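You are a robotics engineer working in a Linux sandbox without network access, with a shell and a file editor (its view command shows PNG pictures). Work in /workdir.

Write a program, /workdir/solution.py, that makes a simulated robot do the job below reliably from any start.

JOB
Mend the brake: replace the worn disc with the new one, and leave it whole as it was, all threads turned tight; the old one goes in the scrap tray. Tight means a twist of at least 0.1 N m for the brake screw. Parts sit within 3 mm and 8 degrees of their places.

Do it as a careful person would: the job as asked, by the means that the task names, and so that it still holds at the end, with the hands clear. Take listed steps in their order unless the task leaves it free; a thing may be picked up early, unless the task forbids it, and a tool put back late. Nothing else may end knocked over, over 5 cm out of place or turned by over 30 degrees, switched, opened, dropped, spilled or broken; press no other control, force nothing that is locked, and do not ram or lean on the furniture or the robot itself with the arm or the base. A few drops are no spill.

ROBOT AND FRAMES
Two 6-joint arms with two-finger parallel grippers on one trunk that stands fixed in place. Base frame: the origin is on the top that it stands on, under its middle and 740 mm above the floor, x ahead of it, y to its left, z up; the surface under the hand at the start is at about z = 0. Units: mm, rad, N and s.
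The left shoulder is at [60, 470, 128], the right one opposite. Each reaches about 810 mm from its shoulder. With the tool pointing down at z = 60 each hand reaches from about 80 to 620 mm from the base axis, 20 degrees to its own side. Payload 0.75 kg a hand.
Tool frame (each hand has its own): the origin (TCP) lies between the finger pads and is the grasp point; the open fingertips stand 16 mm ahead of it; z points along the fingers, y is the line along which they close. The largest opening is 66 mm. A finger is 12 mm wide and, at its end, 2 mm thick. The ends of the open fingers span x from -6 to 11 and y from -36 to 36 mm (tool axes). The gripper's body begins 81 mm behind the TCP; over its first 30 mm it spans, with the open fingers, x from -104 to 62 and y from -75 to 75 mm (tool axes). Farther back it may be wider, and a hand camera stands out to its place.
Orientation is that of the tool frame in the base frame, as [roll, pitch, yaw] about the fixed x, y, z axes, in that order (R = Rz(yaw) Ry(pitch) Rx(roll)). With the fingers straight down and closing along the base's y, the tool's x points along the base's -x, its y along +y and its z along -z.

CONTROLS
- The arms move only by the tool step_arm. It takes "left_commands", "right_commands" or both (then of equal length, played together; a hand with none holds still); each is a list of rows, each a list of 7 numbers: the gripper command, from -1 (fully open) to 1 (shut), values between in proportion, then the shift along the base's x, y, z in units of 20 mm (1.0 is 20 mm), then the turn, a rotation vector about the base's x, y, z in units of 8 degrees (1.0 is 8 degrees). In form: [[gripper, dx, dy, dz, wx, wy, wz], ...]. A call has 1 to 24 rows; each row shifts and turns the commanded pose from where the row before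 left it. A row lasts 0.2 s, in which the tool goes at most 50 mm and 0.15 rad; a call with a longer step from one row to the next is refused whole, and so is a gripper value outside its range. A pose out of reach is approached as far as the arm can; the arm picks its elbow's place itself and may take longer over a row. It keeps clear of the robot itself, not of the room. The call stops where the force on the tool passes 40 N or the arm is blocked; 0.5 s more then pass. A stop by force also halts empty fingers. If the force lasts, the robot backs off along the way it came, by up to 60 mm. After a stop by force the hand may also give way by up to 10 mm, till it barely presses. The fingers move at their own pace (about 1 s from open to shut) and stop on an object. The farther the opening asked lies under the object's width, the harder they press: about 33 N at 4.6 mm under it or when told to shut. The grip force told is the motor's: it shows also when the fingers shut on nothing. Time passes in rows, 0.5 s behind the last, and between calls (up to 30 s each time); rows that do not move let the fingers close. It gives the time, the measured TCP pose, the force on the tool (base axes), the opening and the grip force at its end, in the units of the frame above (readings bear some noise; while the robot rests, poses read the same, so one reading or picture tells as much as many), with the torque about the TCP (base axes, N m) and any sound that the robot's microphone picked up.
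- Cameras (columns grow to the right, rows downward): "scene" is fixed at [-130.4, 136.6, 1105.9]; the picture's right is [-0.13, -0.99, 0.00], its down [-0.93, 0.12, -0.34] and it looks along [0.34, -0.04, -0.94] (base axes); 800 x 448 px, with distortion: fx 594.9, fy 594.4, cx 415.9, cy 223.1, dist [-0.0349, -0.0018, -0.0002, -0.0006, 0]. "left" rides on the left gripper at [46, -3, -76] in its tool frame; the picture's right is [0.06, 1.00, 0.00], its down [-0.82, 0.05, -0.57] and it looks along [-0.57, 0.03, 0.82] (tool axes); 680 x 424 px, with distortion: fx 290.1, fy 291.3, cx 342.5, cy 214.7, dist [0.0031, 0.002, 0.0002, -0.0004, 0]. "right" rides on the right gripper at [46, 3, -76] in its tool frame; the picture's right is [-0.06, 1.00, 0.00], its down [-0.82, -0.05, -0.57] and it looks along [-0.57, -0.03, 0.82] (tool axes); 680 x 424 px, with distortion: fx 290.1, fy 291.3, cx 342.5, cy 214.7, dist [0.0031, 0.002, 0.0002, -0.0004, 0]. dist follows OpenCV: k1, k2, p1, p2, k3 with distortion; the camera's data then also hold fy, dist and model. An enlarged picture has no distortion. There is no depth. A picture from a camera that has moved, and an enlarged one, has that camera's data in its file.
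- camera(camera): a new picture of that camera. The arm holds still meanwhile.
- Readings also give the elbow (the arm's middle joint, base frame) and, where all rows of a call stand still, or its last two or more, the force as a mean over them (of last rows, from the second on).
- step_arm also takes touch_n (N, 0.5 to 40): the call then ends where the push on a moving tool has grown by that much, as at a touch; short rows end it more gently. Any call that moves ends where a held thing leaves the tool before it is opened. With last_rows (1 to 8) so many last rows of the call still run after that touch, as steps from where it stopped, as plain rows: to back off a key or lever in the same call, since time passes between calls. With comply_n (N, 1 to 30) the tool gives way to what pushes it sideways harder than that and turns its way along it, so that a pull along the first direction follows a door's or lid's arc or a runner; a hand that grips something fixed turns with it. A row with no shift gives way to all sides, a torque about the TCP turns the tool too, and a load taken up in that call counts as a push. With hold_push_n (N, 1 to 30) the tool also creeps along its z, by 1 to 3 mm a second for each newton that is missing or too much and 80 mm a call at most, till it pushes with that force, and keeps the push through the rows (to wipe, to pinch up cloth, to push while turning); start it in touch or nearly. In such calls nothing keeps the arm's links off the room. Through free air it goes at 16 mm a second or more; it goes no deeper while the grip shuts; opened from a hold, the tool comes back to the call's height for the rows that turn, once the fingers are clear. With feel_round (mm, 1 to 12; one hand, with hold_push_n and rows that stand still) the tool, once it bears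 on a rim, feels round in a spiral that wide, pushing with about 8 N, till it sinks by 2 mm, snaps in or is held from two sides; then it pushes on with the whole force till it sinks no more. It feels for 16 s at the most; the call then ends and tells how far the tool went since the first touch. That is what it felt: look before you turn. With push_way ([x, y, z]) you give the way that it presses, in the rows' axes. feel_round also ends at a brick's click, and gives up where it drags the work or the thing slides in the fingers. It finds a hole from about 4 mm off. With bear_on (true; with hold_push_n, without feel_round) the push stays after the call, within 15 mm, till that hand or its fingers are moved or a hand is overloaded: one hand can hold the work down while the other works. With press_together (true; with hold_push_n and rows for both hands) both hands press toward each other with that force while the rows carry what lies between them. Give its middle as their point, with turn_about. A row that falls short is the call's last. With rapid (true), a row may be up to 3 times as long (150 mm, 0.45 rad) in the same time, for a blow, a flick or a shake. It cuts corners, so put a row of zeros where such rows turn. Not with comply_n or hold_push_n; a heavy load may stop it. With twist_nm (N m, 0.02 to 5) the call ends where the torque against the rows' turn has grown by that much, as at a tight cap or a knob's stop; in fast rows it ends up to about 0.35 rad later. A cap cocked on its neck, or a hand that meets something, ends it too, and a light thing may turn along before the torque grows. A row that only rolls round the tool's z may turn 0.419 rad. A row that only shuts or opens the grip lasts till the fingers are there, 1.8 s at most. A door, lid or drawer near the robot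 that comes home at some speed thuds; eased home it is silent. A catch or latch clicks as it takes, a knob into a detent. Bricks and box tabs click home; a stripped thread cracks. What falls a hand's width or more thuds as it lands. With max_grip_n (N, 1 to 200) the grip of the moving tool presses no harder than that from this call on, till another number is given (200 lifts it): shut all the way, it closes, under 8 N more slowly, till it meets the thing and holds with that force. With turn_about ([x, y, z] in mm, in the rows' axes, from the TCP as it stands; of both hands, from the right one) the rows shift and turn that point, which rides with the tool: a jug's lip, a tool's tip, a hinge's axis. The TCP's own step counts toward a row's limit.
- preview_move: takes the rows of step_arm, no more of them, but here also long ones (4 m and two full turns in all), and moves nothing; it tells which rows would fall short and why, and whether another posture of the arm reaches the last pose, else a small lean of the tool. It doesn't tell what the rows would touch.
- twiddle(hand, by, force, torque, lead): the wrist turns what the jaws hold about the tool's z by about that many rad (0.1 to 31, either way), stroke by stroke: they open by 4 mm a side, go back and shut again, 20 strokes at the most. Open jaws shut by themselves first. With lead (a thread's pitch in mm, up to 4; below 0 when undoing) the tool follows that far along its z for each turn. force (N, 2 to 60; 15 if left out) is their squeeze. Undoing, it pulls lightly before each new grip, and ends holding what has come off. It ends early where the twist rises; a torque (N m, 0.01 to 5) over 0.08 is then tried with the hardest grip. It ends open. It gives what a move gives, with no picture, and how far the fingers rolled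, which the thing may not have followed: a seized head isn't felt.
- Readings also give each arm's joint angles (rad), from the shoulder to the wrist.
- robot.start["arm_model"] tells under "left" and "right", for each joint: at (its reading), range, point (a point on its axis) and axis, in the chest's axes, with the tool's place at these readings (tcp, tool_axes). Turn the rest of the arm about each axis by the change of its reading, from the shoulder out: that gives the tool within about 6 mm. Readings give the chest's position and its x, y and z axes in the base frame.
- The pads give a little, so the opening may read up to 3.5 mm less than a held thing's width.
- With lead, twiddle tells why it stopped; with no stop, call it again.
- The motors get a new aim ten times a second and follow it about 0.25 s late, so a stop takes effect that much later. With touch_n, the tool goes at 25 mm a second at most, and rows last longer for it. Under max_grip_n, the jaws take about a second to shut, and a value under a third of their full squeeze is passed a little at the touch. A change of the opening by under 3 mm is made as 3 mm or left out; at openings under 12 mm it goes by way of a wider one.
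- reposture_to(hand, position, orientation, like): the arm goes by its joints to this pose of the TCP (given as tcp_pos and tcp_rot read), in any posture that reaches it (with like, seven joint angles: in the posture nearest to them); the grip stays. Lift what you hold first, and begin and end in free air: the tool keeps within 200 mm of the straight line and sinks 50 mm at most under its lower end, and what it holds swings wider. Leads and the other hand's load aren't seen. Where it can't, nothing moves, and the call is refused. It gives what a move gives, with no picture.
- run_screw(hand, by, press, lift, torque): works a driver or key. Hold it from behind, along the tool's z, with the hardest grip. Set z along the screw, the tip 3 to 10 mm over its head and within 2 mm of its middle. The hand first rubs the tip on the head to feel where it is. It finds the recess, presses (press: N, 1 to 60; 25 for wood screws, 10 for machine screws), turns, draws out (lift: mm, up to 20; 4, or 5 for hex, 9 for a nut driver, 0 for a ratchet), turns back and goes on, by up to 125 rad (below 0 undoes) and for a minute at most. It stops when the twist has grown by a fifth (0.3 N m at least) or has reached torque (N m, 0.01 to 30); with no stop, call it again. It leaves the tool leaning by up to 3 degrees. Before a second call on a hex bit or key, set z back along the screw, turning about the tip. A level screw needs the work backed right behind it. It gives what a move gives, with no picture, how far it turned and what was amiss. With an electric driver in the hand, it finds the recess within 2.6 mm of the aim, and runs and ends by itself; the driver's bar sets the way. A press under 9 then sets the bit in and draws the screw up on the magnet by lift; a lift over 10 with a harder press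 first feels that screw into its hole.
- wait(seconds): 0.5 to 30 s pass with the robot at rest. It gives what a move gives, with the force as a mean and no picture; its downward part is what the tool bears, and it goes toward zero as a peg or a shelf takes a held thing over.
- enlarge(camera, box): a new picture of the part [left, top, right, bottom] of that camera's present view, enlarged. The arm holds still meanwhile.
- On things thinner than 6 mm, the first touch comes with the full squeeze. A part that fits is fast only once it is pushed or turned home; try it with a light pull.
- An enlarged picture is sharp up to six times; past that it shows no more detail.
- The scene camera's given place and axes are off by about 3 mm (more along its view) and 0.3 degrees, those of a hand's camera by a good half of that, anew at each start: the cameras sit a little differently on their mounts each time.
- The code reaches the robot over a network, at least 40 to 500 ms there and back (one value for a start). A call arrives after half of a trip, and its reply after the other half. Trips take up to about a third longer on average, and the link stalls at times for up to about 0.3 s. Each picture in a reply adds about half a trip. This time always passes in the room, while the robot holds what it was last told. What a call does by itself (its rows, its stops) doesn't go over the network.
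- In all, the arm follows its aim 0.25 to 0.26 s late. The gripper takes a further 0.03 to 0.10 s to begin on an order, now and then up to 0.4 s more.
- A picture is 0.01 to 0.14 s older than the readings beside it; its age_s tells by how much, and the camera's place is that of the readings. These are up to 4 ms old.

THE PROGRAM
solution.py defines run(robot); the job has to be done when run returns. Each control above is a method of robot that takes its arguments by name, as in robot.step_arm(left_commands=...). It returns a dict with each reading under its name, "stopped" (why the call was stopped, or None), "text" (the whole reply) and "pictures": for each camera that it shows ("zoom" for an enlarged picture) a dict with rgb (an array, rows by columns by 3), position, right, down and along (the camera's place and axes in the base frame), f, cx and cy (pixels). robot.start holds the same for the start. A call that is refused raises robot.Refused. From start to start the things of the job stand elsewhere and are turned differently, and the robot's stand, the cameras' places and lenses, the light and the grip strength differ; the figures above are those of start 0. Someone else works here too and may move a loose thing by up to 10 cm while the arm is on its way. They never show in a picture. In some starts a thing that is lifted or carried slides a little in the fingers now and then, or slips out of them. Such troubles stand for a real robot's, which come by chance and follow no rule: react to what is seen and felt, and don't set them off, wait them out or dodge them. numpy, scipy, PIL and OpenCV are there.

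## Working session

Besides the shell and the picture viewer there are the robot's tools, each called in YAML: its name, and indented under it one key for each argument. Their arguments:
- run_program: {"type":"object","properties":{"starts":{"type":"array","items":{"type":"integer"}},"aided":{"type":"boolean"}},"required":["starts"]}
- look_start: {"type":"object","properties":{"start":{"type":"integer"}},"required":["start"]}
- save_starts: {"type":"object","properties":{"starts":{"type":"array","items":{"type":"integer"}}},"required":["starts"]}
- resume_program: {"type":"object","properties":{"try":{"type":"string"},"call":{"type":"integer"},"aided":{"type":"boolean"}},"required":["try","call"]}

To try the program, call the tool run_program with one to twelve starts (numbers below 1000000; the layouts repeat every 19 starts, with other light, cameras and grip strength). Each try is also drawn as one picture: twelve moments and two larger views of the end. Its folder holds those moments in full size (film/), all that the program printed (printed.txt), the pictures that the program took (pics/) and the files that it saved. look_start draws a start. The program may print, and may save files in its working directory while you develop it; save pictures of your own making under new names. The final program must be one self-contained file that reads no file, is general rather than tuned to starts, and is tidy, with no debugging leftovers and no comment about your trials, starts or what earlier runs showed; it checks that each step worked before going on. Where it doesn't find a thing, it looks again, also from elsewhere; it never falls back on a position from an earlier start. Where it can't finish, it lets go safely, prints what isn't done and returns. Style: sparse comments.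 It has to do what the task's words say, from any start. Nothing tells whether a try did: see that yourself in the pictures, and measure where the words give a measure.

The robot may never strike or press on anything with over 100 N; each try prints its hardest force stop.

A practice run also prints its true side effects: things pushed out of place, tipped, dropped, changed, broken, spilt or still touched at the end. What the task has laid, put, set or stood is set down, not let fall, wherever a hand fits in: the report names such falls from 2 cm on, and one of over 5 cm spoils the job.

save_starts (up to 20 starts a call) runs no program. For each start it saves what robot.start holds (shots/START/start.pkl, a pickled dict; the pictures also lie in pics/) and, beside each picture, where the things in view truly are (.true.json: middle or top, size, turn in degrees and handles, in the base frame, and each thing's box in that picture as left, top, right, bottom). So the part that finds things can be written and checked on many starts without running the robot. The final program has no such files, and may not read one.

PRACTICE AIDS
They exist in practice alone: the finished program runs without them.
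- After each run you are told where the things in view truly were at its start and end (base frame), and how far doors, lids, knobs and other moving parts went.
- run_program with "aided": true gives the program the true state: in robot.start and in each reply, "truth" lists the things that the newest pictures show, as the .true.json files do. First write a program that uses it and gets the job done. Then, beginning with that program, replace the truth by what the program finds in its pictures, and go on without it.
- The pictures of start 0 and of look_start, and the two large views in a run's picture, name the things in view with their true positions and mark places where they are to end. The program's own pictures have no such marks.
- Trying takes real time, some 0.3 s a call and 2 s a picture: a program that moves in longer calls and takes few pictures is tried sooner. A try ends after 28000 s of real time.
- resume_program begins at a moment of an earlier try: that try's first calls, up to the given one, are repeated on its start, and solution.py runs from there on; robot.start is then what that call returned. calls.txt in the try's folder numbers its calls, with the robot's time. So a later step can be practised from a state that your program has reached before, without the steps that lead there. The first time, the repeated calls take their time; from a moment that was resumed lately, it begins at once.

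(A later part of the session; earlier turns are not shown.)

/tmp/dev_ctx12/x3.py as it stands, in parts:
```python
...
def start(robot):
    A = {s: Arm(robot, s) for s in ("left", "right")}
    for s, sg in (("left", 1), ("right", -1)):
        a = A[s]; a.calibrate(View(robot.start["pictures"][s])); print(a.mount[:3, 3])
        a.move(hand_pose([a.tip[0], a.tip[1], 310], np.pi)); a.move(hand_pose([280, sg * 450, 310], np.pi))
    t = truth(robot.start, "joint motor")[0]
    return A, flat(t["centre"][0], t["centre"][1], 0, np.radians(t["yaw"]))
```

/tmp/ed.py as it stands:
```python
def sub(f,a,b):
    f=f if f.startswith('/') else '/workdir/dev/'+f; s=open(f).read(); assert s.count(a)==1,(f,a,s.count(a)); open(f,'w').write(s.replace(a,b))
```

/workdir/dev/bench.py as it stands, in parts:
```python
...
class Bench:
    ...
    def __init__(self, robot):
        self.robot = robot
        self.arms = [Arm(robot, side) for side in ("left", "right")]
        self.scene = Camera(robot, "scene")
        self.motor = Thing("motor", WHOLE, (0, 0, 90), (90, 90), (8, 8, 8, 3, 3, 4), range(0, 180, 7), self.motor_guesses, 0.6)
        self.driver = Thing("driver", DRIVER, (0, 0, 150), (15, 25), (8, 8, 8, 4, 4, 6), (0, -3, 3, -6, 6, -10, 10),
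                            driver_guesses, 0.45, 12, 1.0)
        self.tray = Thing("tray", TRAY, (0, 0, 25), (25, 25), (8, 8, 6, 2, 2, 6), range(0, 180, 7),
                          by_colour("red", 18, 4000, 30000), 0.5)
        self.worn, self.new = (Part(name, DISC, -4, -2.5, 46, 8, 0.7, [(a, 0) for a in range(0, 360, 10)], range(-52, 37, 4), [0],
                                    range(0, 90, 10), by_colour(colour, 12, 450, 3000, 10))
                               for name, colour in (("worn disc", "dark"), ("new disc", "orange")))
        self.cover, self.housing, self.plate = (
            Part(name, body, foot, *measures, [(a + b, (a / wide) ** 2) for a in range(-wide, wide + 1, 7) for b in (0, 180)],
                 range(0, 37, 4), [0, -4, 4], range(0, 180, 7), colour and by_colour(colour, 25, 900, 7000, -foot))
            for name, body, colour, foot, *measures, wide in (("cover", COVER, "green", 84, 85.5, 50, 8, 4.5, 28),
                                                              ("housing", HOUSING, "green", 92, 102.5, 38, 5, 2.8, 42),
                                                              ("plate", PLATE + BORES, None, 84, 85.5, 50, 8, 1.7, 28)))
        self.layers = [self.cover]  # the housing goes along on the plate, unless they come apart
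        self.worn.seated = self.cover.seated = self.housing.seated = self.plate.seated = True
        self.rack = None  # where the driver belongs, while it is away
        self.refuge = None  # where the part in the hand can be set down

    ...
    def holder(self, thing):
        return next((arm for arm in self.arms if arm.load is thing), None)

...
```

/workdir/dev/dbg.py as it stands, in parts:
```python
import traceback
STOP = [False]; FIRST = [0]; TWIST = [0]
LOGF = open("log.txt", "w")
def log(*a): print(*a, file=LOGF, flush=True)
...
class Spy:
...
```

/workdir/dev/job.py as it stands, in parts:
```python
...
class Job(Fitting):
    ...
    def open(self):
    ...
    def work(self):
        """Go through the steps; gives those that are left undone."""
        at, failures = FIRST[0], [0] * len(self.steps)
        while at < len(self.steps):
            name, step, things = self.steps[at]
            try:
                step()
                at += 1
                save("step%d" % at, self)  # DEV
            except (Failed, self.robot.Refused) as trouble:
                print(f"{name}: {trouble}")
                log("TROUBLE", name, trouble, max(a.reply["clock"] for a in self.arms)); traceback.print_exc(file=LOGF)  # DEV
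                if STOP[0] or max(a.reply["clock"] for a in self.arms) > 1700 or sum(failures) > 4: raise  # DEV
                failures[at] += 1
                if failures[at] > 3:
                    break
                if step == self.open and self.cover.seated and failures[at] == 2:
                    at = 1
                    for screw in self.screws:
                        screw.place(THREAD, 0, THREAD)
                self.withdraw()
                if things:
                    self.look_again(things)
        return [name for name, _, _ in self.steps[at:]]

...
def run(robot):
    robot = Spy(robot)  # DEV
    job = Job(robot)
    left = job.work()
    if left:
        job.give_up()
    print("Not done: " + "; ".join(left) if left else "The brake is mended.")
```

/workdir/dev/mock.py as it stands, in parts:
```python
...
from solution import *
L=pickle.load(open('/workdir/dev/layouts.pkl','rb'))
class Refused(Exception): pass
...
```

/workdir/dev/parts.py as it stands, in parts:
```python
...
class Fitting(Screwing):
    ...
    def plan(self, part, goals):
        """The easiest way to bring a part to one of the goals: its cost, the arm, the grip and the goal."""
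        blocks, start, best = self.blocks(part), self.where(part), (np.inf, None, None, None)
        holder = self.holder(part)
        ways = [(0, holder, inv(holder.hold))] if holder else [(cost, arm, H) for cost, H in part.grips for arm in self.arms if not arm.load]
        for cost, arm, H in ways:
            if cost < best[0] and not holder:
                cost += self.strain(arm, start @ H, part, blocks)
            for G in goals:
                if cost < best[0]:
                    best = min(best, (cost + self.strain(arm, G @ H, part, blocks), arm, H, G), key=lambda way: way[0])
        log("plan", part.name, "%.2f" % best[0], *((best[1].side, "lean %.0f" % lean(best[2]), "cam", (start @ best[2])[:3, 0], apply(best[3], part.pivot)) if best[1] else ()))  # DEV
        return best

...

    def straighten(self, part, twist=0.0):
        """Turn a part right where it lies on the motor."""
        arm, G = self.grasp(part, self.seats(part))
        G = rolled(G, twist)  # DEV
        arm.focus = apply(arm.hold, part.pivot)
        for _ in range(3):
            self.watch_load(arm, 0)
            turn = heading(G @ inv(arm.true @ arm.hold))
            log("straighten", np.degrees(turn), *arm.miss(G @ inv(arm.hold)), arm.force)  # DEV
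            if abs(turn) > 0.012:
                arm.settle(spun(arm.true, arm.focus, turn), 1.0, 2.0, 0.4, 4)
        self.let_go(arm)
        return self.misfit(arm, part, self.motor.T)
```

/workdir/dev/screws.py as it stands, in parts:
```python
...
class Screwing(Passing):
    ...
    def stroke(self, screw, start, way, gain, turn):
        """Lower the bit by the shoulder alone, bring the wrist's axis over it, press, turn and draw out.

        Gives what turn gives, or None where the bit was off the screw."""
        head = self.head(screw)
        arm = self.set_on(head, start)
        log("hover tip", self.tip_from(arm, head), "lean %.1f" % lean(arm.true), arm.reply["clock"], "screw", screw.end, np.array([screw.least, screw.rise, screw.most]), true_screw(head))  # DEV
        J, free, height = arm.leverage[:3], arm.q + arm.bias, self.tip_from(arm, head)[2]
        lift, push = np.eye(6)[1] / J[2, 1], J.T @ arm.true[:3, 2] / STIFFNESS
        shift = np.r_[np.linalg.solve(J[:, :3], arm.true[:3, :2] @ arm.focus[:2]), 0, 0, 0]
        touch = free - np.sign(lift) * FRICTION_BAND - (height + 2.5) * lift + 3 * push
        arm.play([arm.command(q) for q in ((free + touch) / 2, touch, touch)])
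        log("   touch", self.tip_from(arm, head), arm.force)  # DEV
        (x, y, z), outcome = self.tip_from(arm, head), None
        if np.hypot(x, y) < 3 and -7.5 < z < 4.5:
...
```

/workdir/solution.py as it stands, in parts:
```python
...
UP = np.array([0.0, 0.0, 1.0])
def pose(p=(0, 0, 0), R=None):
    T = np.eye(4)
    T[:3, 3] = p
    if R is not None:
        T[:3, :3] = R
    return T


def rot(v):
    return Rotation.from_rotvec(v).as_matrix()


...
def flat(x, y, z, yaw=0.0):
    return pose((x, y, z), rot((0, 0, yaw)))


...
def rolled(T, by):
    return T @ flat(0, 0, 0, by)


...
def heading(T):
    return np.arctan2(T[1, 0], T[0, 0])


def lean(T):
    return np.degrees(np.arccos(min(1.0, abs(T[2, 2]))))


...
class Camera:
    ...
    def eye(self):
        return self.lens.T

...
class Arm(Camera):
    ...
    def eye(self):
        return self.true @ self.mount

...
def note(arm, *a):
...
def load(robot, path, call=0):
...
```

```bash
cd /workdir; python - <<'E'
import sys; sys.path.insert(0,'/tmp')
from ed import sub
sub('bench.py','range(-52, 37, 4)','range(-64, 37, 4)')
sub('parts.py','''        holder = self.holder(part)
        ways =''','''        holder = self.holder(part)
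        if lean(start) > 8:  # what lies tilted may be set down so
            goals = goals + [pose(G[:3, 3], rolled(np.eye(4), heading(G) - heading(start))[:3, :3] @ start[:3, :3])
                             for G in goals if G[2, 3] + part.foot < 20]
        ways =''')
E
./mk.sh "" bench.py screws.py parts.py job.py; cat > /tmp/t3.py <<'E'
import sys,os,pickle,time; os.chdir('/tmp'); sys.path.insert(0,'/workdir'); sys.dont_write_bytecode=True
from solution import *
import solution as S
class R: 
    Refused=Exception; _n=0
    def __init__(s): s.start={}
for run,n in (('54',(-.26,-.02)),('39',(-.24,-.06)),('55',(-.06,-.25))):
    r=R(); r.start=pickle.load(open(f'/workdir/runs/065_start{run}/step1.pkl','rb'))[3]
    job=load(r,f'065_start{run}/step2'); arm=job.arms[0]
    print(run,arm.offset*1000, job.holder(job.driver).side)
    part=job.new
    for tilt in (0,1):
      for dy in (0,-7,-14):
        out=[]
        for dx in (-10,-5,0,5):
            part.T=pose((14+dx,98+dy,4+8*tilt),rot(np.cross(UP,(*n,0))*tilt))
            t=time.time(); c,a,H,G=job.plan(part,[flat(135,290,8,x) for x in np.radians(range(0,360,15))])
            out.append('%5.1f %s'%(c,'' if a is None else 'rel %.0f world %.0f az %.0f'%(lean(H),lean(part.T@H),np.degrees(np.arctan2(*-(part.T@H)[1::-1,2]))))+' (%.1fs)'%(time.time()-t))
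        print('  ',tilt,dy,out)
E
python /tmp/t3.py; grep -n -E "^plan new|fit new|^take new|gripped|TROUBLE| down" runs/065_start39/log.txt | head -20| cut -c1-200;  grep -n -E "^plan new|fit new|^take new|gripped|TROUBLE| down" runs/065_start55/log.txt | head -14| cut -c1-200
```

```text
54 [ 11.18  32.4  -51.79 -45.43  37.46 -62.  ] right
   0 0 ['  5.5 rel 48 world 48 az 30 (0.0s)', '  5.0 rel 48 world 48 az 20 (0.0s)', '  4.5 rel 48 world 48 az 20 (0.0s)', '  4.4 rel 44 world 44 az 30 (0.0s)']
   0 -7 ['  5.5 rel 48 world 48 az 30 (0.0s)', '  5.0 rel 48 world 48 az 30 (0.0s)', '  4.5 rel 48 world 48 az 30 (0.0s)', '  4.4 rel 44 world 44 az 30 (0.0s)']
   0 -14 ['  5.9 rel 48 world 48 az 30 (0.0s)', '  5.0 rel 48 world 48 az 30 (0.0s)', '  5.0 rel 48 world 48 az 30 (0.0s)', '  4.4 rel 44 world 44 az 30 (0.0s)']
   1 0 ['  7.4 rel 64 world 50 az 23 (0.0s)', '  7.4 rel 64 world 50 az 23 (0.0s)', '  6.8 rel 60 world 46 az 23 (0.0s)', '  6.6 rel 60 world 46 az 23 (0.0s)']
   1 -7 ['  8.5 rel 64 world 50 az 23 (0.0s)', '  7.5 rel 64 world 50 az 23 (0.0s)', '  7.4 rel 64 world 50 az 23 (0.0s)', '  7.0 rel 60 world 46 az 23 (0.0s)']
   1 -14 ['  9.3 rel 64 world 50 az 23 (0.0s)', '  8.3 rel 64 world 50 az 23 (0.0s)', '  7.6 rel 60 world 47 az 35 (0.0s)', '  7.1 rel 60 world 47 az 35 (0.0s)']
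8:  fit new disc 1.00 229 [ 12.6  100.19  10.62] [ 2.87 -2.91  0.62] [  3.83 -14.69  54.76]
63:TROUBLE undoing the screws the motor has moved 231.8
95:TROUBLE undoing the screws the motor has moved 270.0
128:TROUBLE undoing the screws the motor has moved 314.6
160:TROUBLE undoing the screws the motor has moved 352.8
6:  fit new disc 0.97 120 [14.87 97.33  6.36] [ 0.53  1.27 -3.64] [ -9.56 -13.04  80.82]
126:plan new disc 9.28 left lean 52 cam [ 0.61  0.42 -0.67] [14.87 97.33  6.36]
127:plan new disc 9.28 left lean 52 cam [ 0.61  0.42 -0.67] [14.87 97.33  6.36]
128:plan new disc 7.28 left lean 52 cam [ 0.61  0.42 -0.67] [148. 278.   8.]
129:plan new disc 7.28 left lean 52 cam [ 0.61  0.42 -0.67] [148. 278.   8.]
130:  fit new disc 1.00 163 [13.05 99.44  6.49] [-1.82  2.11  0.13] [0.35 2.04 1.92]
131:  fit new disc 1.00 292 [ 15.07 100.98   7.41] [2.02 1.54 0.92] [-0.01  0.07 -0.37]
132:take new disc [ 0.1  -0.72  0.08] [-0.69  0.    0.1 ] [-0.1  3.2  5.6] 340.4
133:   gripped 44.5 [-0.29 -0.57  1.21] [-0.97 -0.27 -0.13] [0.44 0.53 4.25]
135:  fit new disc 0.99 258 [ 13.34 102.68  45.74] [-0.52 -0.38  0.29] [ 0.32  0.09 -0.2 ]
141:   down [ 4.69 -1.23 -7.54] [ 6.6  3.  30.7]
142:  fit new disc 1.00 192 [144.93 279.85  11.72] [ 1.11  0.64 -3.79] [-4.92  6.23 -1.06]
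158:   gripped 49.0 [0.4  0.67 0.94] [ 0.44 -0.91 -0.15] [-0.54 -1.32  2.57]
169:   down [2.09 5.2  2.55] [-2.6 -9.3 17. ]Traceback (most recent call last):
  File "/tmp/t3.py", line 9, in <module>
    job=load(r,f'065_start{run}/step2'); arm=job.arms[0]
  File "/workdir/solution.py", line 980, in load
    state, arms, things, start = pickle.load(open("/workdir/runs/" + path + ".pkl", "rb")); BASE[0] = call
                                             ~~~~^^^^^^^^^^^^^^^^^^^^^^^^^^^^^^^^^^^^^^^^
FileNotFoundError: [Errno 2] No such file or directory: '/workdir/runs/065_start39/step2.pkl'
```

```bash
cd /workdir; python - <<'E'
import sys; sys.path.insert(0,'/tmp')
from ed import sub
sub('bench.py','range(-64, 37, 4)','range(-68, 37, 4)')
sub('job.py','''    robot = Spy(robot)  # DEV
''','''    robot = Spy(robot)  # DEV
    TWIST[0] = TWISTS[int(robot.start["right_tcp_pos"][0] * 10) % len(TWISTS)]; log("TWIST", TWIST[0])  # DEV
''')
sub('dbg.py','TWIST = [0]','TWIST = [0]; TWISTS = [0, 0, 2.5, 0, 0, -2.5]')
E
cat > final.py <<'E'
"""Build the clean program: python final.py [target]"""
import sys,re,ast
src=''.join(open('/workdir/dev/'+f).read() for f in 'v_core.py arm.py models.py bench.py screws.py parts.py job.py'.split())
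src=''.join(l for l in src.splitlines(True) if not l.rstrip().endswith('# DEV')).replace('FIRST[0]','0').replace(', twist=0.0','')
src=re.sub(r'\n{4,}','\n\n\n',src)
ast.parse(src)
for w in ('log(','note(','TRUTH','DEV','true_screw','TWIST'): assert w not in src,w
open(sys.argv[1] if sys.argv[1:] else '/workdir/solution.py','w').write(src); print(len(src.splitlines()),'lines')
E
python final.py /tmp/clean.py; ./mk.sh "" bench.py screws.py parts.py job.py; sed -i "s/(('54',(-.26,-.02)),('39',(-.24,-.06)),/(/; s/('55',(-.06,-.25)))/('55',(-.06,-.25)),)/" /tmp/t3.py; python /tmp/t3.py; (python dev/mock.py 0 0 1 2 3 4 5 6 7 8 9 | grep -v '!!' | cut -c1-150) & (python dev/mock.py 0 10 11 12 13 14 15 16 17 18 | grep -v '!!' | grep -v saved | cut -c1-150 > /tmp/m2.txt); wait; cat /tmp/m2.txt
```

```text
1833 lines
55 [ -4.58 -31.32  51.84  -5.12 -32.77 -29.8 ] right
   0 0 ['  5.5 rel 48 world 48 az 30 (0.0s)', '  5.5 rel 48 world 48 az 20 (0.0s)', '  4.5 rel 48 world 48 az 20 (0.0s)', '  4.5 rel 48 world 48 az 20 (0.0s)']
   0 -7 ['  5.9 rel 52 world 52 az 20 (0.0s)', '  5.5 rel 48 world 48 az 30 (0.0s)', '  4.9 rel 48 world 48 az 20 (0.0s)', '  4.5 rel 48 world 48 az 20 (0.0s)']
   0 -14 ['  6.7 rel 52 world 52 az 30 (0.0s)', '  5.5 rel 48 world 48 az 30 (0.0s)', '  5.0 rel 48 world 48 az 30 (0.0s)', '  4.6 rel 48 world 48 az 20 (0.0s)']
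   1 0 ['  7.1 rel 56 world 47 az 21 (0.1s)', '  6.6 rel 56 world 47 az 21 (0.0s)', '  6.3 rel 52 world 43 az 19 (0.0s)', '  6.1 rel 56 world 47 az 21 (0.1s)']
   1 -7 ['  7.5 rel 56 world 47 az 21 (0.0s)', '  7.1 rel 56 world 47 az 21 (0.1s)', '  6.6 rel 56 world 47 az 21 (0.1s)', '  6.1 rel 56 world 47 az 21 (0.1s)']
   1 -14 ['  9.1 rel 60 world 51 az 22 (0.0s)', '  7.4 rel 56 world 47 az 21 (0.0s)', '  6.6 rel 56 world 47 az 21 (0.0s)', '  6.6 rel 56 world 47 az 21 (0.1s)']
saved step1 at 14 t 30.7
saved step2 at 190 t 341.6
saved step3 at 250 t 457.8
saved step4 at 286 t 522.0
saved step5 at 316 t 563.0
saved step6 at 355 t 609.5
saved step7 at 412 t 677.2
saved step8 at 598 t 947.1
saved step9 at 628 t 999.8
The brake is mended.
== layout 0 sim 1000 s, 629 calls, cpu 10 s {1: np.float64(0.0), -1: np.float64(0.0)} []
saved step1 at 14 t 30.3
saved step2 at 195 t 347.2
saved step3 at 258 t 463.4
saved step4 at 292 t 522.7
saved step5 at 321 t 562.7
saved step6 at 360 t 611.1
saved step7 at 419 t 679.9
saved step8 at 609 t 956.8
saved step9 at 638 t 1008.3
The brake is mended.
== layout 1 sim 1008 s, 639 calls, cpu 9 s {1: np.float64(0.0), -1: np.float64(0.0)} []
saved step1 at 14 t 31.5
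saved step2 at 190 t 344.4
saved step3 at 219 t 396.3
saved step4 at 251 t 447.8
saved step5 at 281 t 485.6
saved step6 at 321 t 534.9
saved step7 at 376 t 602.3
saved step8 at 568 t 880.9
saved step9 at 596 t 931.3
The brake is mended.
== layout 2 sim 931 s, 597 calls, cpu 7 s {1: np.float64(0.0), -1: np.float64(0.0)} []
saved step1 at 14 t 31.1
saved step2 at 198 t 342.4
saved step3 at 229 t 402.0
saved step4 at 263 t 465.8
saved step5 at 293 t 507.4
saved step6 at 332 t 558.8
saved step7 at 391 t 628.8
saved step8 at 591 t 918.2
saved step9 at 622 t 975.6
The brake is mended.
== layout 3 sim 976 s, 623 calls, cpu 9 s {1: np.float64(0.0), -1: np.float64(0.0)} []
saved step1 at 14 t 32.7
saved step2 at 196 t 347.7
saved step3 at 257 t 459.3
saved step4 at 291 t 516.7
saved step5 at 324 t 567.4
saved step6 at 361 t 613.8
saved step7 at 416 t 674.0
saved step8 at 613 t 946.4
saved step9 at 643 t 1000.6
The brake is mended.
== layout 4 sim 1001 s, 644 calls, cpu 11 s {1: np.float64(0.0), -1: np.float64(0.0)} []
saved step1 at 14 t 31.9
saved step2 at 198 t 351.4
saved step3 at 261 t 471.3
saved step4 at 298 t 544.6
saved step5 at 327 t 586.8
saved step6 at 365 t 633.1
saved step7 at 421 t 704.4
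saved step8 at 607 t 971.7
saved step9 at 638 t 1025.7
The brake is mended.
== layout 5 sim 1026 s, 639 calls, cpu 8 s {1: np.float64(0.0), -1: np.float64(0.0)} []
saved step1 at 14 t 30.7
saved step2 at 193 t 341.5
saved step3 at 225 t 402.8
saved step4 at 258 t 459.3
saved step5 at 286 t 497.8
saved step6 at 328 t 564.0
saved step7 at 386 t 638.0
saved step8 at 586 t 932.0
saved step9 at 616 t 986.1
The brake is mended.
== layout 6 sim 986 s, 617 calls, cpu 8 s {1: np.float64(0.0), -1: np.float64(0.0)} []
saved step1 at 14 t 32.7
saved step2 at 192 t 348.1
saved step3 at 222 t 401.9
saved step4 at 256 t 465.6
saved step5 at 288 t 514.3
saved step6 at 332 t 567.8
saved step7 at 390 t 645.8
saved step8 at 584 t 922.5
saved step9 at 613 t 978.6
The brake is mended.
== layout 7 sim 979 s, 614 calls, cpu 9 s {1: np.float64(0.0), -1: np.float64(0.0)} []
saved step1 at 14 t 31.9
saved step2 at 193 t 348.1
saved step3 at 257 t 468.5
saved step4 at 294 t 543.0
saved step5 at 323 t 582.0
saved step6 at 364 t 630.5
saved step7 at 422 t 705.3
saved step8 at 624 t 989.8
saved step9 at 654 t 1046.9
The brake is mended.
== layout 8 sim 1047 s, 655 calls, cpu 9 s {1: np.float64(0.0), -1: np.float64(0.0)} []
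saved step1 at 14 t 32.3
saved step2 at 188 t 341.7
saved step3 at 217 t 394.4
saved step4 at 251 t 455.6
saved step5 at 280 t 494.3
saved step6 at 322 t 549.5
saved step7 at 378 t 608.2
saved step8 at 585 t 900.7
saved step9 at 615 t 957.5
The brake is mended.
== layout 9 sim 958 s, 616 calls, cpu 8 s {1: np.float64(0.0), -1: np.float64(0.0)} []
The brake is mended.
== layout 10 sim 982 s, 630 calls, cpu 9 s {1: np.float64(0.0), -1: np.float64(0.0)} []
The brake is mended.
== layout 11 sim 947 s, 596 calls, cpu 8 s {1: np.float64(0.0), -1: np.float64(0.0)} []
The brake is mended.
== layout 12 sim 983 s, 615 calls, cpu 8 s {1: np.float64(0.0), -1: np.float64(0.0)} []
The brake is mended.
== layout 13 sim 940 s, 608 calls, cpu 8 s {1: np.float64(0.0), -1: np.float64(0.0)} []
The brake is mended.
== layout 14 sim 960 s, 609 calls, cpu 10 s {1: np.float64(0.0), -1: np.float64(0.0)} []
The brake is mended.
== layout 15 sim 964 s, 606 calls, cpu 9 s {1: np.float64(0.0), -1: np.float64(0.0)} []
The brake is mended.
== layout 16 sim 1013 s, 639 calls, cpu 9 s {1: np.float64(0.0), -1: np.float64(0.0)} []
The brake is mended.
== layout 17 sim 1004 s, 634 calls, cpu 10 s {1: np.float64(0.0), -1: np.float64(0.0)} []
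The brake is mended.
== layout 18 sim 1158 s, 763 calls, cpu 16 s {1: np.float64(0.0), -1: np.float64(0.0)} []
```

```bash
cd /workdir; cp solution.py /tmp/sol_066.py; mkdir -p /tmp/dev_066; cp dev/*.py /tmp/dev_066/
```

```text
(no output)
```

run_program:
  starts: [67,73,58,71,57,61,62,64,75,59,63,72]
  aided: true

```text
start 67: the program ran to its end; ended at 713 s after 419 calls; force stops 0; side effects: none; picture: runs/066_start67/film.png
truly, at the start (base frame, mm): joint motor middle [130.0, 51.0, 52.0], turned 68.0 degrees; new disc middle [60.0, -206.0, 13.0], turned 176.0 degrees; pressure plate middle [130.0, 51.0, 88.0], turned 68.0 degrees; green magnet housing middle [130.0, 51.0, 102.0], turned 68.0 degrees; brake screw middle [117.0, 19.0, 96.0], turned 68.0 degrees; brake screw middle [143.0, 82.0, 96.0], turned 68.0 degrees; scrap tray top [88.0, 235.0, 4.0], turned 85.0 degrees; scrap tray middle [88.0, 235.0, 15.0], turned 85.0 degrees
truly, at the end (base frame, mm): joint motor middle [130.0, 51.0, 52.0], turned 68.0 degrees; new disc middle [130.0, 51.0, 80.0], turned 157.0 degrees; pressure plate middle [171.0, 202.0, 4.0], turned 120.0 degrees; green magnet housing middle [167.0, 357.0, 10.0], turned -67.0 degrees; brake screw middle [154.0, 389.0, 8.0], turned 91.0 degrees; brake screw middle [180.0, 326.0, 8.0], turned -77.0 degrees; worn disc middle [72.0, 245.0, 8.0], turned 26.0 degrees; scrap tray top [75.0, 237.0, 4.0], turned 83.0 degrees; scrap tray middle [75.0, 237.0, 15.0], turned 83.0 degrees
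saved step1 at 20 t 32.1
saved step2 at 226 t 390.7
saved step3 at 265 t 459.4
saved step4 at 299 t 522.7
saved step5 at 329 t 567.5
saved step6 at 381 t 633.2
putting the cover back: the cover can't be put aside
putting the cover back: the cover is out of reach
putting the cover back: the cover is out of reach
putting the cover back: the cover is out of reach
Not done: putting the cover back; tightening the screws; putting the driver back

start 73: the program ran to its end; ended at 1209 s after 744 calls; force stops 0; side effects: none; picture: runs/066_start73/film.png
truly, at the start (base frame, mm): joint motor middle [153.0, -14.0, 52.0], turned -76.0 degrees; new disc middle [14.0, 98.0, 10.0], turned 151.0 degrees; pressure plate middle [153.0, -14.0, 88.0], turned -76.0 degrees; green magnet housing middle [153.0, -14.0, 102.0], turned -76.0 degrees; brake screw middle [145.0, 19.0, 96.0], turned -76.0 degrees; brake screw middle [161.0, -47.0, 96.0], turned -76.0 degrees; scrap tray top [120.0, -267.0, 4.0], turned -111.0 degrees; cross screwdriver middle [217.0, 240.0, 24.0], turned -82.0 degrees; scrap tray middle [120.0, -267.0, 15.0], turned -111.0 degrees; repair board middle [138.0, 228.0, 9.0], turned -82.0 degrees; green hose plug middle [106.0, 692.0, 16.0], turned 0.0 degrees
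truly, at the end (base frame, mm): joint motor middle [153.0, -14.0, 52.0], turned -76.0 degrees; new disc middle [153.0, -14.0, 80.0], turned -76.0 degrees; pressure plate middle [153.0, -14.0, 88.0], turned -76.0 degrees; green magnet housing middle [153.0, -14.0, 102.0], turned -78.0 degrees; brake screw middle [145.0, 19.0, 96.0], turned 105.0 degrees; brake screw middle [161.0, -47.0, 96.0], turned -171.0 degrees; worn disc middle [119.0, -269.0, 8.0], turned -91.0 degrees; scrap tray top [124.0, -263.0, 4.0], turned -111.0 degrees; cross screwdriver middle [218.0, 239.0, 24.0], turned -83.0 degrees; scrap tray middle [124.0, -263.0, 15.0], turned -111.0 degrees; repair board middle [138.0, 228.0, 9.0], turned -82.0 degrees; green hose plug middle [106.0, 692.0, 16.0], turned 0.0 degrees
saved step1 at 20 t 33.0
saved step2 at 220 t 390.0
saved step3 at 293 t 525.9
saved step4 at 328 t 591.3
saved step5 at 361 t 643.9
saved step6 at 408 t 710.9
saved step7 at 480 t 805.0
saved step8 at 713 t 1151.1
saved step9 at 744 t 1209.1
The brake is mended.

start 58: the program ran to its end; ended at 1131 s after 686 calls; force stops 0; side effects: none; picture: runs/066_start58/film.png
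truly, at the start (base frame, mm): joint motor middle [253.0, -60.0, 52.0], turned -100.0 degrees; new disc middle [9.0, 98.0, 10.0], turned -153.0 degrees; pressure plate middle [253.0, -60.0, 88.0], turned -100.0 degrees; green magnet housing middle [253.0, -60.0, 102.0], turned -100.0 degrees; brake screw middle [259.0, -26.0, 96.0], turned -100.0 degrees; brake screw middle [248.0, -93.0, 96.0], turned -100.0 degrees; worn disc middle [253.0, -60.0, 80.0], turned -100.0 degrees; scrap tray top [133.0, -247.0, 4.0], turned -110.0 degrees; brake leaflet middle [470.0, 19.0, 133.0], turned -83.0 degrees; cross screwdriver middle [205.0, 253.0, 24.0], turned -78.0 degrees; repair board middle [127.0, 236.0, 9.0], turned -78.0 degrees; scrap tray middle [133.0, -247.0, 15.0], turned -110.0 degrees
truly, at the end (base frame, mm): joint motor middle [253.0, -60.0, 52.0], turned -100.0 degrees; new disc middle [253.0, -60.0, 80.0], turned -99.0 degrees; pressure plate middle [254.0, -60.0, 88.0], turned -100.0 degrees; green magnet housing middle [254.0, -60.0, 102.0], turned -100.0 degrees; brake screw middle [259.0, -26.0, 96.0], turned 34.0 degrees; brake screw middle [248.0, -93.0, 96.0], turned -165.0 degrees; worn disc middle [126.0, -253.0, 8.0], turned -110.0 degrees; scrap tray top [128.0, -246.0, 4.0], turned -110.0 degrees; cross screwdriver middle [205.0, 252.0, 24.0], turned -78.0 degrees; scrap tray middle [128.0, -246.0, 15.0], turned -110.0 degrees; red hose plug middle [147.0, 692.0, 16.0], turned 0.0 degrees; repair board middle [127.0, 236.0, 9.0], turned -78.0 degrees; green hose plug middle [106.0, 692.0, 16.0], turned 0.0 degrees; blue hose plug middle [65.0, 692.0, 16.0], turned 0.0 degrees
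saved step1 at 20 t 31.9
saved step2 at 216 t 383.6
saved step3 at 278 t 507.8
saved step4 at 310 t 571.4
saved step5 at 342 t 617.5
saved step6 at 391 t 683.2
saved step7 at 438 t 749.4
saved step8 at 656 t 1074.5
saved step9 at 686 t 1131.3
The brake is mended.

start 71: the program ran to its end; ended at 1172 s after 615 calls; force stops 1, the hardest at 40 N; side effects: none; picture: runs/066_start71/film.png
truly, at the start (base frame, mm): joint motor middle [143.0, 27.0, 52.0], turned 100.0 degrees; new disc middle [267.0, -206.0, 4.0], turned 119.0 degrees; pressure plate middle [143.0, 27.0, 88.0], turned 100.0 degrees; green magnet housing middle [143.0, 27.0, 102.0], turned 100.0 degrees; brake screw middle [149.0, -7.0, 96.0], turned 100.0 degrees; brake screw middle [137.0, 60.0, 96.0], turned 100.0 degrees; scrap tray top [141.0, 290.0, 4.0], turned 113.0 degrees; scrap tray middle [141.0, 290.0, 15.0], turned 113.0 degrees; repair board middle [85.0, -229.0, 9.0], turned 92.0 degrees
truly, at the end (base frame, mm): joint motor middle [139.0, 12.0, 52.0], turned 105.0 degrees; new disc middle [138.0, 12.0, 80.0], turned -76.0 degrees; pressure plate middle [139.0, 13.0, 88.0], turned 105.0 degrees; green magnet housing middle [139.0, 13.0, 102.0], turned 104.0 degrees; brake screw middle [147.0, -21.0, 100.0], turned -138.0 degrees; brake screw middle [130.0, 45.0, 100.0], turned 141.0 degrees; worn disc middle [139.0, 296.0, 8.0], turned -47.0 degrees; scrap tray top [143.0, 290.0, 4.0], turned 113.0 degrees; yellow hose plug middle [226.0, -642.0, 16.0], turned 180.0 degrees; scrap tray middle [143.0, 290.0, 15.0], turned 113.0 degrees; repair board middle [85.0, -229.0, 9.0], turned 92.0 degrees
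saved step1 at 20 t 34.7
saved step2 at 260 t 484.6
saved step3 at 295 t 555.0
saved step4 at 332 t 628.1
saved step5 at 363 t 679.9
saved step6 at 424 t 773.0
putting the cover back: the cover does not reach its seat
   !! 842.6 stopped in row 5 (right hand): the force on the tool passed its limit at 40 N (the readings are from after the stop); the commanded pose is now the measured one []
   !! 844.6 stopped in row 4 (right hand): the held thing left the tool; the commanded pose is now the measured one []
putting the cover back: the cover is not where it was
putting the cover back: the cover can't be put aside
putting the cover back: the cover can't be put aside
Not done: putting the cover back; tightening the screws; putting the driver back

start 57: the program ran to its end; ended at 1159 s after 806 calls; force stops 0; side effects: none; picture: runs/066_start57/film.png
truly, at the start (base frame, mm): joint motor middle [146.0, -77.0, 52.0], turned -109.0 degrees; new disc middle [15.0, 154.0, 13.0], turned -54.0 degrees; pressure plate middle [146.0, -77.0, 88.0], turned -109.0 degrees; green magnet housing middle [146.0, -77.0, 102.0], turned -109.0 degrees; brake screw middle [135.0, -109.0, 96.0], turned -109.0 degrees; worn disc middle [146.0, -77.0, 80.0], turned -109.0 degrees; scrap tray top [114.0, -254.0, 4.0], turned -97.0 degrees; scrap tray middle [114.0, -254.0, 15.0], turned -97.0 degrees; cross screwdriver middle [205.0, 261.0, 24.0], turned -78.0 degrees
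truly, at the end (base frame, mm): joint motor middle [146.0, -77.0, 52.0], turned -109.0 degrees; new disc middle [146.0, -78.0, 80.0], turned -19.0 degrees; pressure plate middle [145.0, -77.0, 88.0], turned -109.0 degrees; green magnet housing middle [146.0, -77.0, 102.0], turned -107.0 degrees; brake screw middle [156.0, -45.0, 96.0], turned 28.0 degrees; brake screw middle [135.0, -109.0, 96.0], turned -62.0 degrees; worn disc middle [113.0, -257.0, 8.0], turned -100.0 degrees; scrap tray top [117.0, -250.0, 4.0], turned -97.0 degrees; cross screwdriver middle [206.0, 259.0, 24.0], turned -80.0 degrees; repair board middle [126.0, 245.0, 9.0], turned -78.0 degrees; scrap tray middle [117.0, -250.0, 15.0], turned -97.0 degrees; green hose plug middle [106.0, 692.0, 16.0], turned 0.0 degrees; blue hose plug middle [65.0, 692.0, 16.0], turned 0.0 degrees
saved step1 at 20 t 30.2
saved step2 at 229 t 362.5
saved step3 at 303 t 497.1
saved step4 at 348 t 573.4
saved step5 at 376 t 612.0
saved step6 at 430 t 674.6
saved step7 at 499 t 752.1
saved step8 at 772 t 1103.5
saved step9 at 806 t 1158.6
The brake is mended.

start 61: the program ran to its end; ended at 787 s after 446 calls; force stops 0; side effects: none; picture: runs/066_start61/film.png
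truly, at the start (base frame, mm): joint motor middle [125.0, 18.0, 52.0], turned -95.0 degrees; new disc middle [-32.0, 234.0, 13.0], turned 162.0 degrees; pressure plate middle [125.0, 18.0, 88.0], turned -95.0 degrees; green magnet housing middle [125.0, 18.0, 102.0], turned -95.0 degrees; brake screw middle [128.0, 52.0, 96.0], turned -95.0 degrees; brake screw middle [122.0, -16.0, 96.0], turned -95.0 degrees; worn disc middle [125.0, 18.0, 80.0], turned -95.0 degrees; scrap tray top [12.0, -242.0, 4.0], turned -110.0 degrees; brake leaflet middle [379.0, 23.0, 133.0], turned -94.0 degrees; cross screwdriver middle [103.0, 225.0, 24.0], turned -102.0 degrees; scrap tray middle [12.0, -242.0, 15.0], turned -110.0 degrees; repair board middle [25.0, 242.0, 9.0], turned -102.0 degrees
truly, at the end (base frame, mm): joint motor middle [125.0, 18.0, 52.0], turned -95.0 degrees; new disc middle [193.0, 150.0, 4.0], turned -122.0 degrees; pressure plate middle [226.0, 254.0, 4.0], turned 100.0 degrees; green magnet housing middle [226.0, 254.0, 18.0], turned 100.0 degrees; brake screw middle [232.0, 221.0, 12.0], turned -7.0 degrees; brake screw middle [221.0, 287.0, 12.0], turned 85.0 degrees; worn disc middle [125.0, 18.0, 80.0], turned -95.0 degrees; scrap tray top [12.0, -242.0, 4.0], turned -110.0 degrees; cross screwdriver middle [107.0, 224.0, 24.0], turned -101.0 degrees
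saved step1 at 26 t 46.8
   !! 387.6 stopped in row 13 (right hand): the torque grew by the amount asked; the commanded pose is now the measured one []
saved step2 at 252 t 420.8
saved step3 at 320 t 547.8
taking the cover off: the plate was missed
taking the cover off: the plate was missed
   !! 729.0 stopped in row 1 (left hand): the held thing left the tool; the commanded pose is now the measured one []
taking the cover off: stopped in row 1 (left hand): the held thing left the tool; the commanded pose is now the measured one
taking the cover off: the motor is not where it was
Not done: taking the cover off; putting the worn disc in the scrap tray; fitting the new disc; putting the cover back; tightening the screws; putting the driver back

start 62: the program crashed; ended at 1474 s after 948 calls; force stops 0; side effects: br driver is still touched; picture: runs/066_start62/film.png
truly, at the start (base frame, mm): joint motor middle [165.0, -39.0, 52.0], turned -108.0 degrees; new disc middle [17.0, 151.0, 13.0], turned -48.0 degrees; pressure plate middle [165.0, -39.0, 88.0], turned -108.0 degrees; green magnet housing middle [165.0, -39.0, 102.0], turned -108.0 degrees; worn disc middle [165.0, -39.0, 80.0], turned -108.0 degrees; scrap tray top [48.0, -288.0, 4.0], turned -90.0 degrees; brake leaflet middle [383.0, -84.0, 133.0], turned -83.0 degrees; cross screwdriver middle [153.0, 212.0, 24.0], turned -82.0 degrees; red hose plug middle [97.0, 642.0, 16.0], turned 0.0 degrees; scrap tray middle [48.0, -288.0, 15.0], turned -90.0 degrees; hose chart middle [417.0, 870.0, 133.0], turned -90.0 degrees
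truly, at the end (base frame, mm): joint motor middle [165.0, -39.0, 52.0], turned -108.0 degrees; new disc middle [165.0, -39.0, 80.0], turned -18.0 degrees; pressure plate middle [213.0, -100.0, 13.0], turned -104.0 degrees; green magnet housing middle [165.0, -39.0, 102.0], turned -110.0 degrees; brake screw middle [176.0, -7.0, 100.0], turned 74.0 degrees; brake screw middle [154.0, -71.0, 98.0], turned -172.0 degrees; worn disc middle [42.0, -290.0, 8.0], turned -11.0 degrees; scrap tray top [46.0, -282.0, 4.0], turned -90.0 degrees; cross screwdriver middle [244.0, 35.0, 236.0], turned 91.0 degrees; brake leaflet middle [383.0, -84.0, 133.0], turned -83.0 degrees; repair board middle [73.0, 201.0, 9.0], turned -82.0 degrees; scrap tray middle [46.0, -282.0, 15.0], turned -90.0 degrees
 528.1
saved step4 at 346 t 586.8
saved step5 at 376 t 631.1
saved step6 at 430 t 693.8
   !! 730.0 None ['heard: thud']
putting the cover back: the motor is not where it was
   !! 783.8 stopped in row 4 (right hand): the held thing left the tool; the commanded pose is now the measured one []
saved step7 at 521 t 815.3
tightening the screws: the motor is not where it was
   !! 1087.7 stopped in row 7 (right hand): the torque grew by the amount asked; the commanded pose is now the measured one []
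   !! 1105.1 stopped in row 8 (right hand): the torque grew by the amount asked; the commanded pose is now the measured one []
   !! 1129.6 stopped in row 12 (right hand): the torque grew by the amount asked; the commanded pose is now the measured one []
   !! 1221.9 stopped in row 16 (right hand): the torque grew by the amount asked; the commanded pose is now the measured one []
tightening the screws: the driver was missed
tightening the screws: the driver was missed
Traceback (most recent call last):
  File "solution.py", line 1936, in run
    left = job.work()
  File "solution.py", line 1891, in work
    step()
    ~~~~^^
  File "solution.py", line 1866, in fasten
    self.tighten(screw)
    ~~~~~~~~~~~~^^^^^^^
  File "solution.py", line 1496, in tighten
    self.run_in(screw, FULL)
    ~~~~~~~~~~~^^^^^^^^^^^^^
  File "solution.py", line 1491, in run_in
    if self.whirl(screw, -ROLL, GAIN, IN) is False:
       ~~~~~~~~~~^^^^^^^^^^^^^^^^^^^^^^^^
  File "solution.py", line 1453, in whirl
    return self.stroke(screw, start, ways[-1], gain, lambda arm: all(arm.wind(way * ROLL, 0.29, twist_nm=GUARD) for way in ways))
           ~~~~~~~~~~~^^^^^^^^^^^^^^^^^^^^^^^^^^^^^^^^^^^^^^^^^^^^^^^^^^^^^^^^^^^^^^^^^^^^^^^^^^^^^^^^^^^^^^^^^^^^^^^^^^^^^^^^^^^
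  File "solution.py", line 1420, in stroke
    arm = self.set_on(head, start)
  File "solution.py", line 1400, in set_on
    arm = self.fetch_driver()
  File "solution.py", line 1327, in fetch_driver
    arm = self.pass_back(arm)
  File "solution.py", line 1315, in pass_back
    self.grip_driver(arm, D, H, 38 + abs(off), holder)
    ~~~~~~~~~~~~~~~~^^^^^^^^^^^^^^^^^^^^^^^^^^^^^^^^^^
  File "solution.py", line 1236, in grip_driver
    raise Failed("the driver was missed")
<run_path>.Failed: the driver was missed

start 64: the program ran to its end; ended at 726 s after 425 calls; force stops 0; side effects: br worn was dropped, not set down; picture: runs/066_start64/film.png
truly, at the start (base frame, mm): joint motor middle [144.0, 2.0, 52.0], turned -140.0 degrees; new disc middle [39.0, 188.0, 13.0], turned 161.0 degrees; pressure plate middle [144.0, 2.0, 88.0], turned -140.0 degrees; green magnet housing middle [144.0, 2.0, 102.0], turned -140.0 degrees; brake screw middle [170.0, 24.0, 96.0], turned -140.0 degrees; brake screw middle [118.0, -19.0, 96.0], turned -140.0 degrees; worn disc middle [144.0, 2.0, 80.0], turned -140.0 degrees; brake leaflet middle [398.0, -69.0, 133.0], turned -94.0 degrees; cross screwdriver middle [181.0, 246.0, 24.0], turned -81.0 degrees; repair board middle [102.0, 233.0, 9.0], turned -81.0 degrees; scrap tray middle [61.0, -293.0, 15.0], turned -82.0 degrees
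truly, at the end (base frame, mm): joint motor middle [144.0, 2.0, 52.0], turned -140.0 degrees; new disc middle [39.0, 188.0, 13.0], turned 161.0 degrees; pressure plate middle [117.0, 166.0, 13.0], turned -140.0 degrees; green magnet housing middle [117.0, 166.0, 27.0], turned -140.0 degrees; brake screw middle [144.0, 188.0, 21.0], turned 138.0 degrees; brake screw middle [92.0, 144.0, 21.0], turned -130.0 degrees; worn disc middle [163.0, -82.0, 4.0], turned -175.0 degrees; cross screwdriver middle [179.0, 243.0, 24.0], turned -82.0 degrees; red hose plug middle [97.0, 642.0, 16.0], turned 0.0 degrees; repair board middle [102.0, 233.0, 9.0], turned -81.0 degrees; scrap tray middle [61.0, -293.0, 15.0], turned -82.0 degrees
saved step1 at 20 t 32.4
   !! 232.5 stopped in row 9 (right hand): the torque grew by the amount asked; the commanded pose is now the measured one []
saved step2 at 251 t 417.9
saved step3 at 280 t 470.9
saved step4 at 315 t 530.2
   !! 564.8 stopped in row 6 (right hand): the held thing left the tool; the commanded pose is now the measured one []
putting the worn disc in the scrap tray: the worn disc slipped out of the hand
   !! 610.4 stopped in row 6 (right hand): the held thing left the tool; the commanded pose is now the measured one []
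putting the worn disc in the scrap tray: the worn disc slipped out of the hand
putting the worn disc in the scrap tray: the worn disc is out of reach
putting the worn disc in the scrap tray: the worn disc is out of reach
Not done: putting the worn disc in the scrap tray; fitting the new disc; putting the cover back; tightening the screws; putting the driver back

start 75: the program ran to its end; ended at 710 s after 406 calls; force stops 0; side effects: none; picture: runs/066_start75/film.png
truly, at the start (base frame, mm): joint motor middle [112.0, 29.0, 52.0], turned -92.0 degrees; new disc middle [265.0, 15.0, 4.0], turned -145.0 degrees; pressure plate middle [112.0, 29.0, 88.0], turned -92.0 degrees; green magnet housing middle [112.0, 29.0, 102.0], turned -92.0 degrees; brake screw middle [113.0, 63.0, 96.0], turned -92.0 degrees; brake screw middle [111.0, -5.0, 96.0], turned -92.0 degrees; scrap tray top [120.0, -241.0, 4.0], turned -92.0 degrees; brake leaflet middle [450.0, -12.0, 133.0], turned -101.0 degrees; cross screwdriver middle [213.0, 262.0, 24.0], turned -81.0 degrees; scrap tray middle [120.0, -241.0, 15.0], turned -92.0 degrees; repair board middle [134.0, 250.0, 9.0], turned -81.0 degrees
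truly, at the end (base frame, mm): joint motor middle [112.0, 29.0, 52.0], turned -92.0 degrees; new disc middle [142.0, 198.0, 13.0], turned 125.0 degrees; pressure plate middle [128.0, 297.0, 13.0], turned -153.0 degrees; green magnet housing middle [128.0, 296.0, 27.0], turned -153.0 degrees; brake screw middle [158.0, 312.0, 21.0], turned 5.0 degrees; brake screw middle [97.0, 282.0, 21.0], turned -85.0 degrees; worn disc middle [112.0, 29.0, 80.0], turned -92.0 degrees; scrap tray top [120.0, -241.0, 4.0], turned -92.0 degrees; cross screwdriver middle [214.0, 261.0, 24.0], turned -82.0 degrees; repair board middle [134.0, 250.0, 9.0], turned -81.0 degrees; scrap tray middle [120.0, -241.0, 15.0], turned -92.0 degrees; red hose plug middle [147.0, 692.0, 16.0], turned 0.0 degrees; green hose plug middle [106.0, 692.0, 16.0], turned 0.0 degrees; blue hose plug middle [65.0, 692.0, 16.0], turned 0.0 degrees
saved step1 at 20 t 31.9
saved step2 at 235 t 384.0
saved step3 at 305 t 512.0
taking the cover off: the motor is not where it was
taking the cover off: the motor is not where it was
taking the cover off: the plate was missed
taking the cover off: the motor is not where it was
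Not done: taking the cover off; putting the worn disc in the scrap tray; fitting the new disc; putting the cover back; tightening the screws; putting the driver back

start 59: the program ran to its end; ended at 1010 s after 634 calls; force stops 0; side effects: none; picture: runs/066_start59/film.png
truly, at the start (base frame, mm): joint motor middle [189.0, -62.0, 52.0], turned -55.0 degrees; new disc middle [77.0, 192.0, 13.0], turned -90.0 degrees; pressure plate middle [189.0, -62.0, 88.0], turned -55.0 degrees; green magnet housing middle [189.0, -62.0, 102.0], turned -55.0 degrees; scrap tray top [137.0, -269.0, 4.0], turned -99.0 degrees; cross screwdriver middle [231.0, 270.0, 24.0], turned -74.0 degrees; repair board middle [154.0, 248.0, 9.0], turned -74.0 degrees; red hose plug middle [147.0, 692.0, 16.0], turned 0.0 degrees; scrap tray middle [137.0, -269.0, 15.0], turned -99.0 degrees; blue hose plug middle [65.0, 692.0, 16.0], turned 0.0 degrees
truly, at the end (base frame, mm): joint motor middle [189.0, -61.0, 52.0], turned -55.0 degrees; new disc middle [189.0, -62.0, 80.0], turned -55.0 degrees; pressure plate middle [189.0, -61.0, 88.0], turned -55.0 degrees; green magnet housing middle [189.0, -61.0, 102.0], turned -53.0 degrees; brake screw middle [208.0, -89.0, 96.0], turned 41.0 degrees; worn disc middle [133.0, -274.0, 8.0], turned 81.0 degrees; scrap tray top [137.0, -269.0, 4.0], turned -99.0 degrees; cross screwdriver middle [234.0, 265.0, 24.0], turned -75.0 degrees; repair board middle [154.0, 248.0, 9.0], turned -74.0 degrees; scrap tray middle [137.0, -269.0, 15.0], turned -99.0 degrees; red hose plug middle [147.0, 692.0, 16.0], turned 0.0 degrees; green hose plug middle [106.0, 692.0, 16.0], turned 0.0 degrees
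saved step1 at 20 t 31.3
saved step2 at 190 t 336.8
saved step3 at 223 t 393.6
taking the cover off: the cover can't be put aside
saved step4 at 269 t 478.2
saved step5 at 300 t 526.5
saved step6 at 355 t 595.9
saved step7 at 427 t 683.5
saved step8 at 602 t 950.5
saved step9 at 634 t 1010.1
The brake is mended.

start 63: the program ran to its end; ended at 966 s after 658 calls; force stops 0; side effects: none; picture: runs/066_start63/film.png
truly, at the start (base frame, mm): joint motor middle [230.0, 48.0, 52.0], turned 139.0 degrees; new disc middle [227.0, -175.0, 13.0], turned -97.0 degrees; pressure plate middle [230.0, 48.0, 88.0], turned 139.0 degrees; green magnet housing middle [230.0, 48.0, 102.0], turned 139.0 degrees; brake screw middle [256.0, 26.0, 96.0], turned 139.0 degrees; brake screw middle [204.0, 70.0, 96.0], turned 139.0 degrees; worn disc middle [230.0, 48.0, 80.0], turned 139.0 degrees; scrap tray top [172.0, 226.0, 4.0], turned 83.0 degrees; repair board middle [163.0, -236.0, 9.0], turned 69.0 degrees; scrap tray middle [172.0, 226.0, 15.0], turned 83.0 degrees; cross screwdriver middle [88.0, -208.0, 24.0], turned 69.0 degrees
truly, at the end (base frame, mm): joint motor middle [230.0, 48.0, 52.0], turned 139.0 degrees; new disc middle [230.0, 49.0, 80.0], turned -40.0 degrees; pressure plate middle [230.0, 48.0, 88.0], turned 140.0 degrees; green magnet housing middle [230.0, 48.0, 102.0], turned 139.0 degrees; brake screw middle [256.0, 26.0, 96.0], turned -112.0 degrees; brake screw middle [204.0, 70.0, 96.0], turned -110.0 degrees; worn disc middle [163.0, 228.0, 8.0], turned -97.0 degrees; scrap tray top [167.0, 223.0, 4.0], turned 83.0 degrees; yellow hose plug middle [276.0, -692.0, 16.0], turned 180.0 degrees; blue hose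 plug middle [235.0, -692.0, 16.0], turned 180.0 degrees; repair board middle [163.0, -236.0, 9.0], turned 69.0 degrees; green hose plug middle [194.0, -692.0, 16.0], turned 180.0 degrees; red hose plug middle [153.0, -692.0, 16.0], turned 180.0 degrees; scrap tray middle [167.0, 223.0, 15.0], turned 83.0 degrees; cross screwdriver middle [91.0, -204.0, 24.0], turned 68.0 degrees
saved step1 at 20 t 29.8
saved step2 at 216 t 332.4
saved step3 at 249 t 391.5
saved step4 at 280 t 444.1
saved step5 at 312 t 488.6
saved step6 at 376 t 570.1
saved step7 at 425 t 636.1
saved step8 at 626 t 910.4
saved step9 at 658 t 965.8
The brake is mended.

start 72: the program ran to its end; ended at 287 s after 129 calls; force stops 0; side effects: none; picture: runs/066_start72/film.png
truly, at the start (base frame, mm): joint motor middle [173.0, 19.0, 52.0], turned 127.0 degrees; new disc middle [290.0, -154.0, 4.0], turned -27.0 degrees; pressure plate middle [173.0, 19.0, 88.0], turned 127.0 degrees; green magnet housing middle [173.0, 19.0, 102.0], turned 127.0 degrees; brake screw middle [194.0, -8.0, 96.0], turned 127.0 degrees; brake screw middle [153.0, 46.0, 96.0], turned 127.0 degrees; worn disc middle [173.0, 19.0, 80.0], turned 127.0 degrees; scrap tray top [138.0, 289.0, 4.0], turned 91.0 degrees; yellow hose plug middle [226.0, -642.0, 16.0], turned 180.0 degrees; blue hose plug middle [185.0, -642.0, 16.0], turned 180.0 degrees; green hose plug middle [144.0, -642.0, 16.0], turned 180.0 degrees; scrap tray middle [138.0, 289.0, 15.0], turned 91.0 degrees; red hose plug middle [103.0, -642.0, 16.0], turned 180.0 degrees; repair board middle [100.0, -246.0, 9.0], turned 85.0 degrees
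truly, at the end (base frame, mm): joint motor middle [173.0, 19.0, 52.0], turned 127.0 degrees; new disc middle [290.0, -154.0, 4.0], turned -27.0 degrees; pressure plate middle [173.0, 19.0, 88.0], turned 127.0 degrees; green magnet housing middle [173.0, 19.0, 102.0], turned 127.0 degrees; brake screw middle [194.0, -8.0, 96.0], turned 127.0 degrees; brake screw middle [153.0, 46.0, 96.0], turned 127.0 degrees; worn disc middle [173.0, 19.0, 80.0], turned 127.0 degrees; scrap tray top [138.0, 289.0, 4.0], turned 91.0 degrees; yellow hose plug middle [226.0, -642.0, 16.0], turned 180.0 degrees; blue hose plug middle [185.0, -642.0, 16.0], turned 180.0 degrees; scrap tray middle [138.0, 289.0, 15.0], turned 91.0 degrees; green hose plug middle [144.0, -642.0, 16.0], turned 180.0 degrees; red hose plug middle [103.0, -642.0, 16.0], turned 180.0 degrees; repair board middle [100.0, -246.0, 9.0], turned 85.0 degrees
saved step1 at 33 t 71.5
   !! 99.3 stopped in row 5 (right hand): the held thing left the tool; the commanded pose is now the measured one ['heard: thud']
undoing the screws: the driver slipped out of the hand
undoing the screws: the driver is out of reach
undoing the screws: the driver is out of reach
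undoing the screws: the driver is out of reach
Not done: undoing the screws; laying the driver down; taking the cover off; putting the worn disc in the scrap tray; fitting the new disc; putting the cover back; tightening the screws; putting the driver back
```

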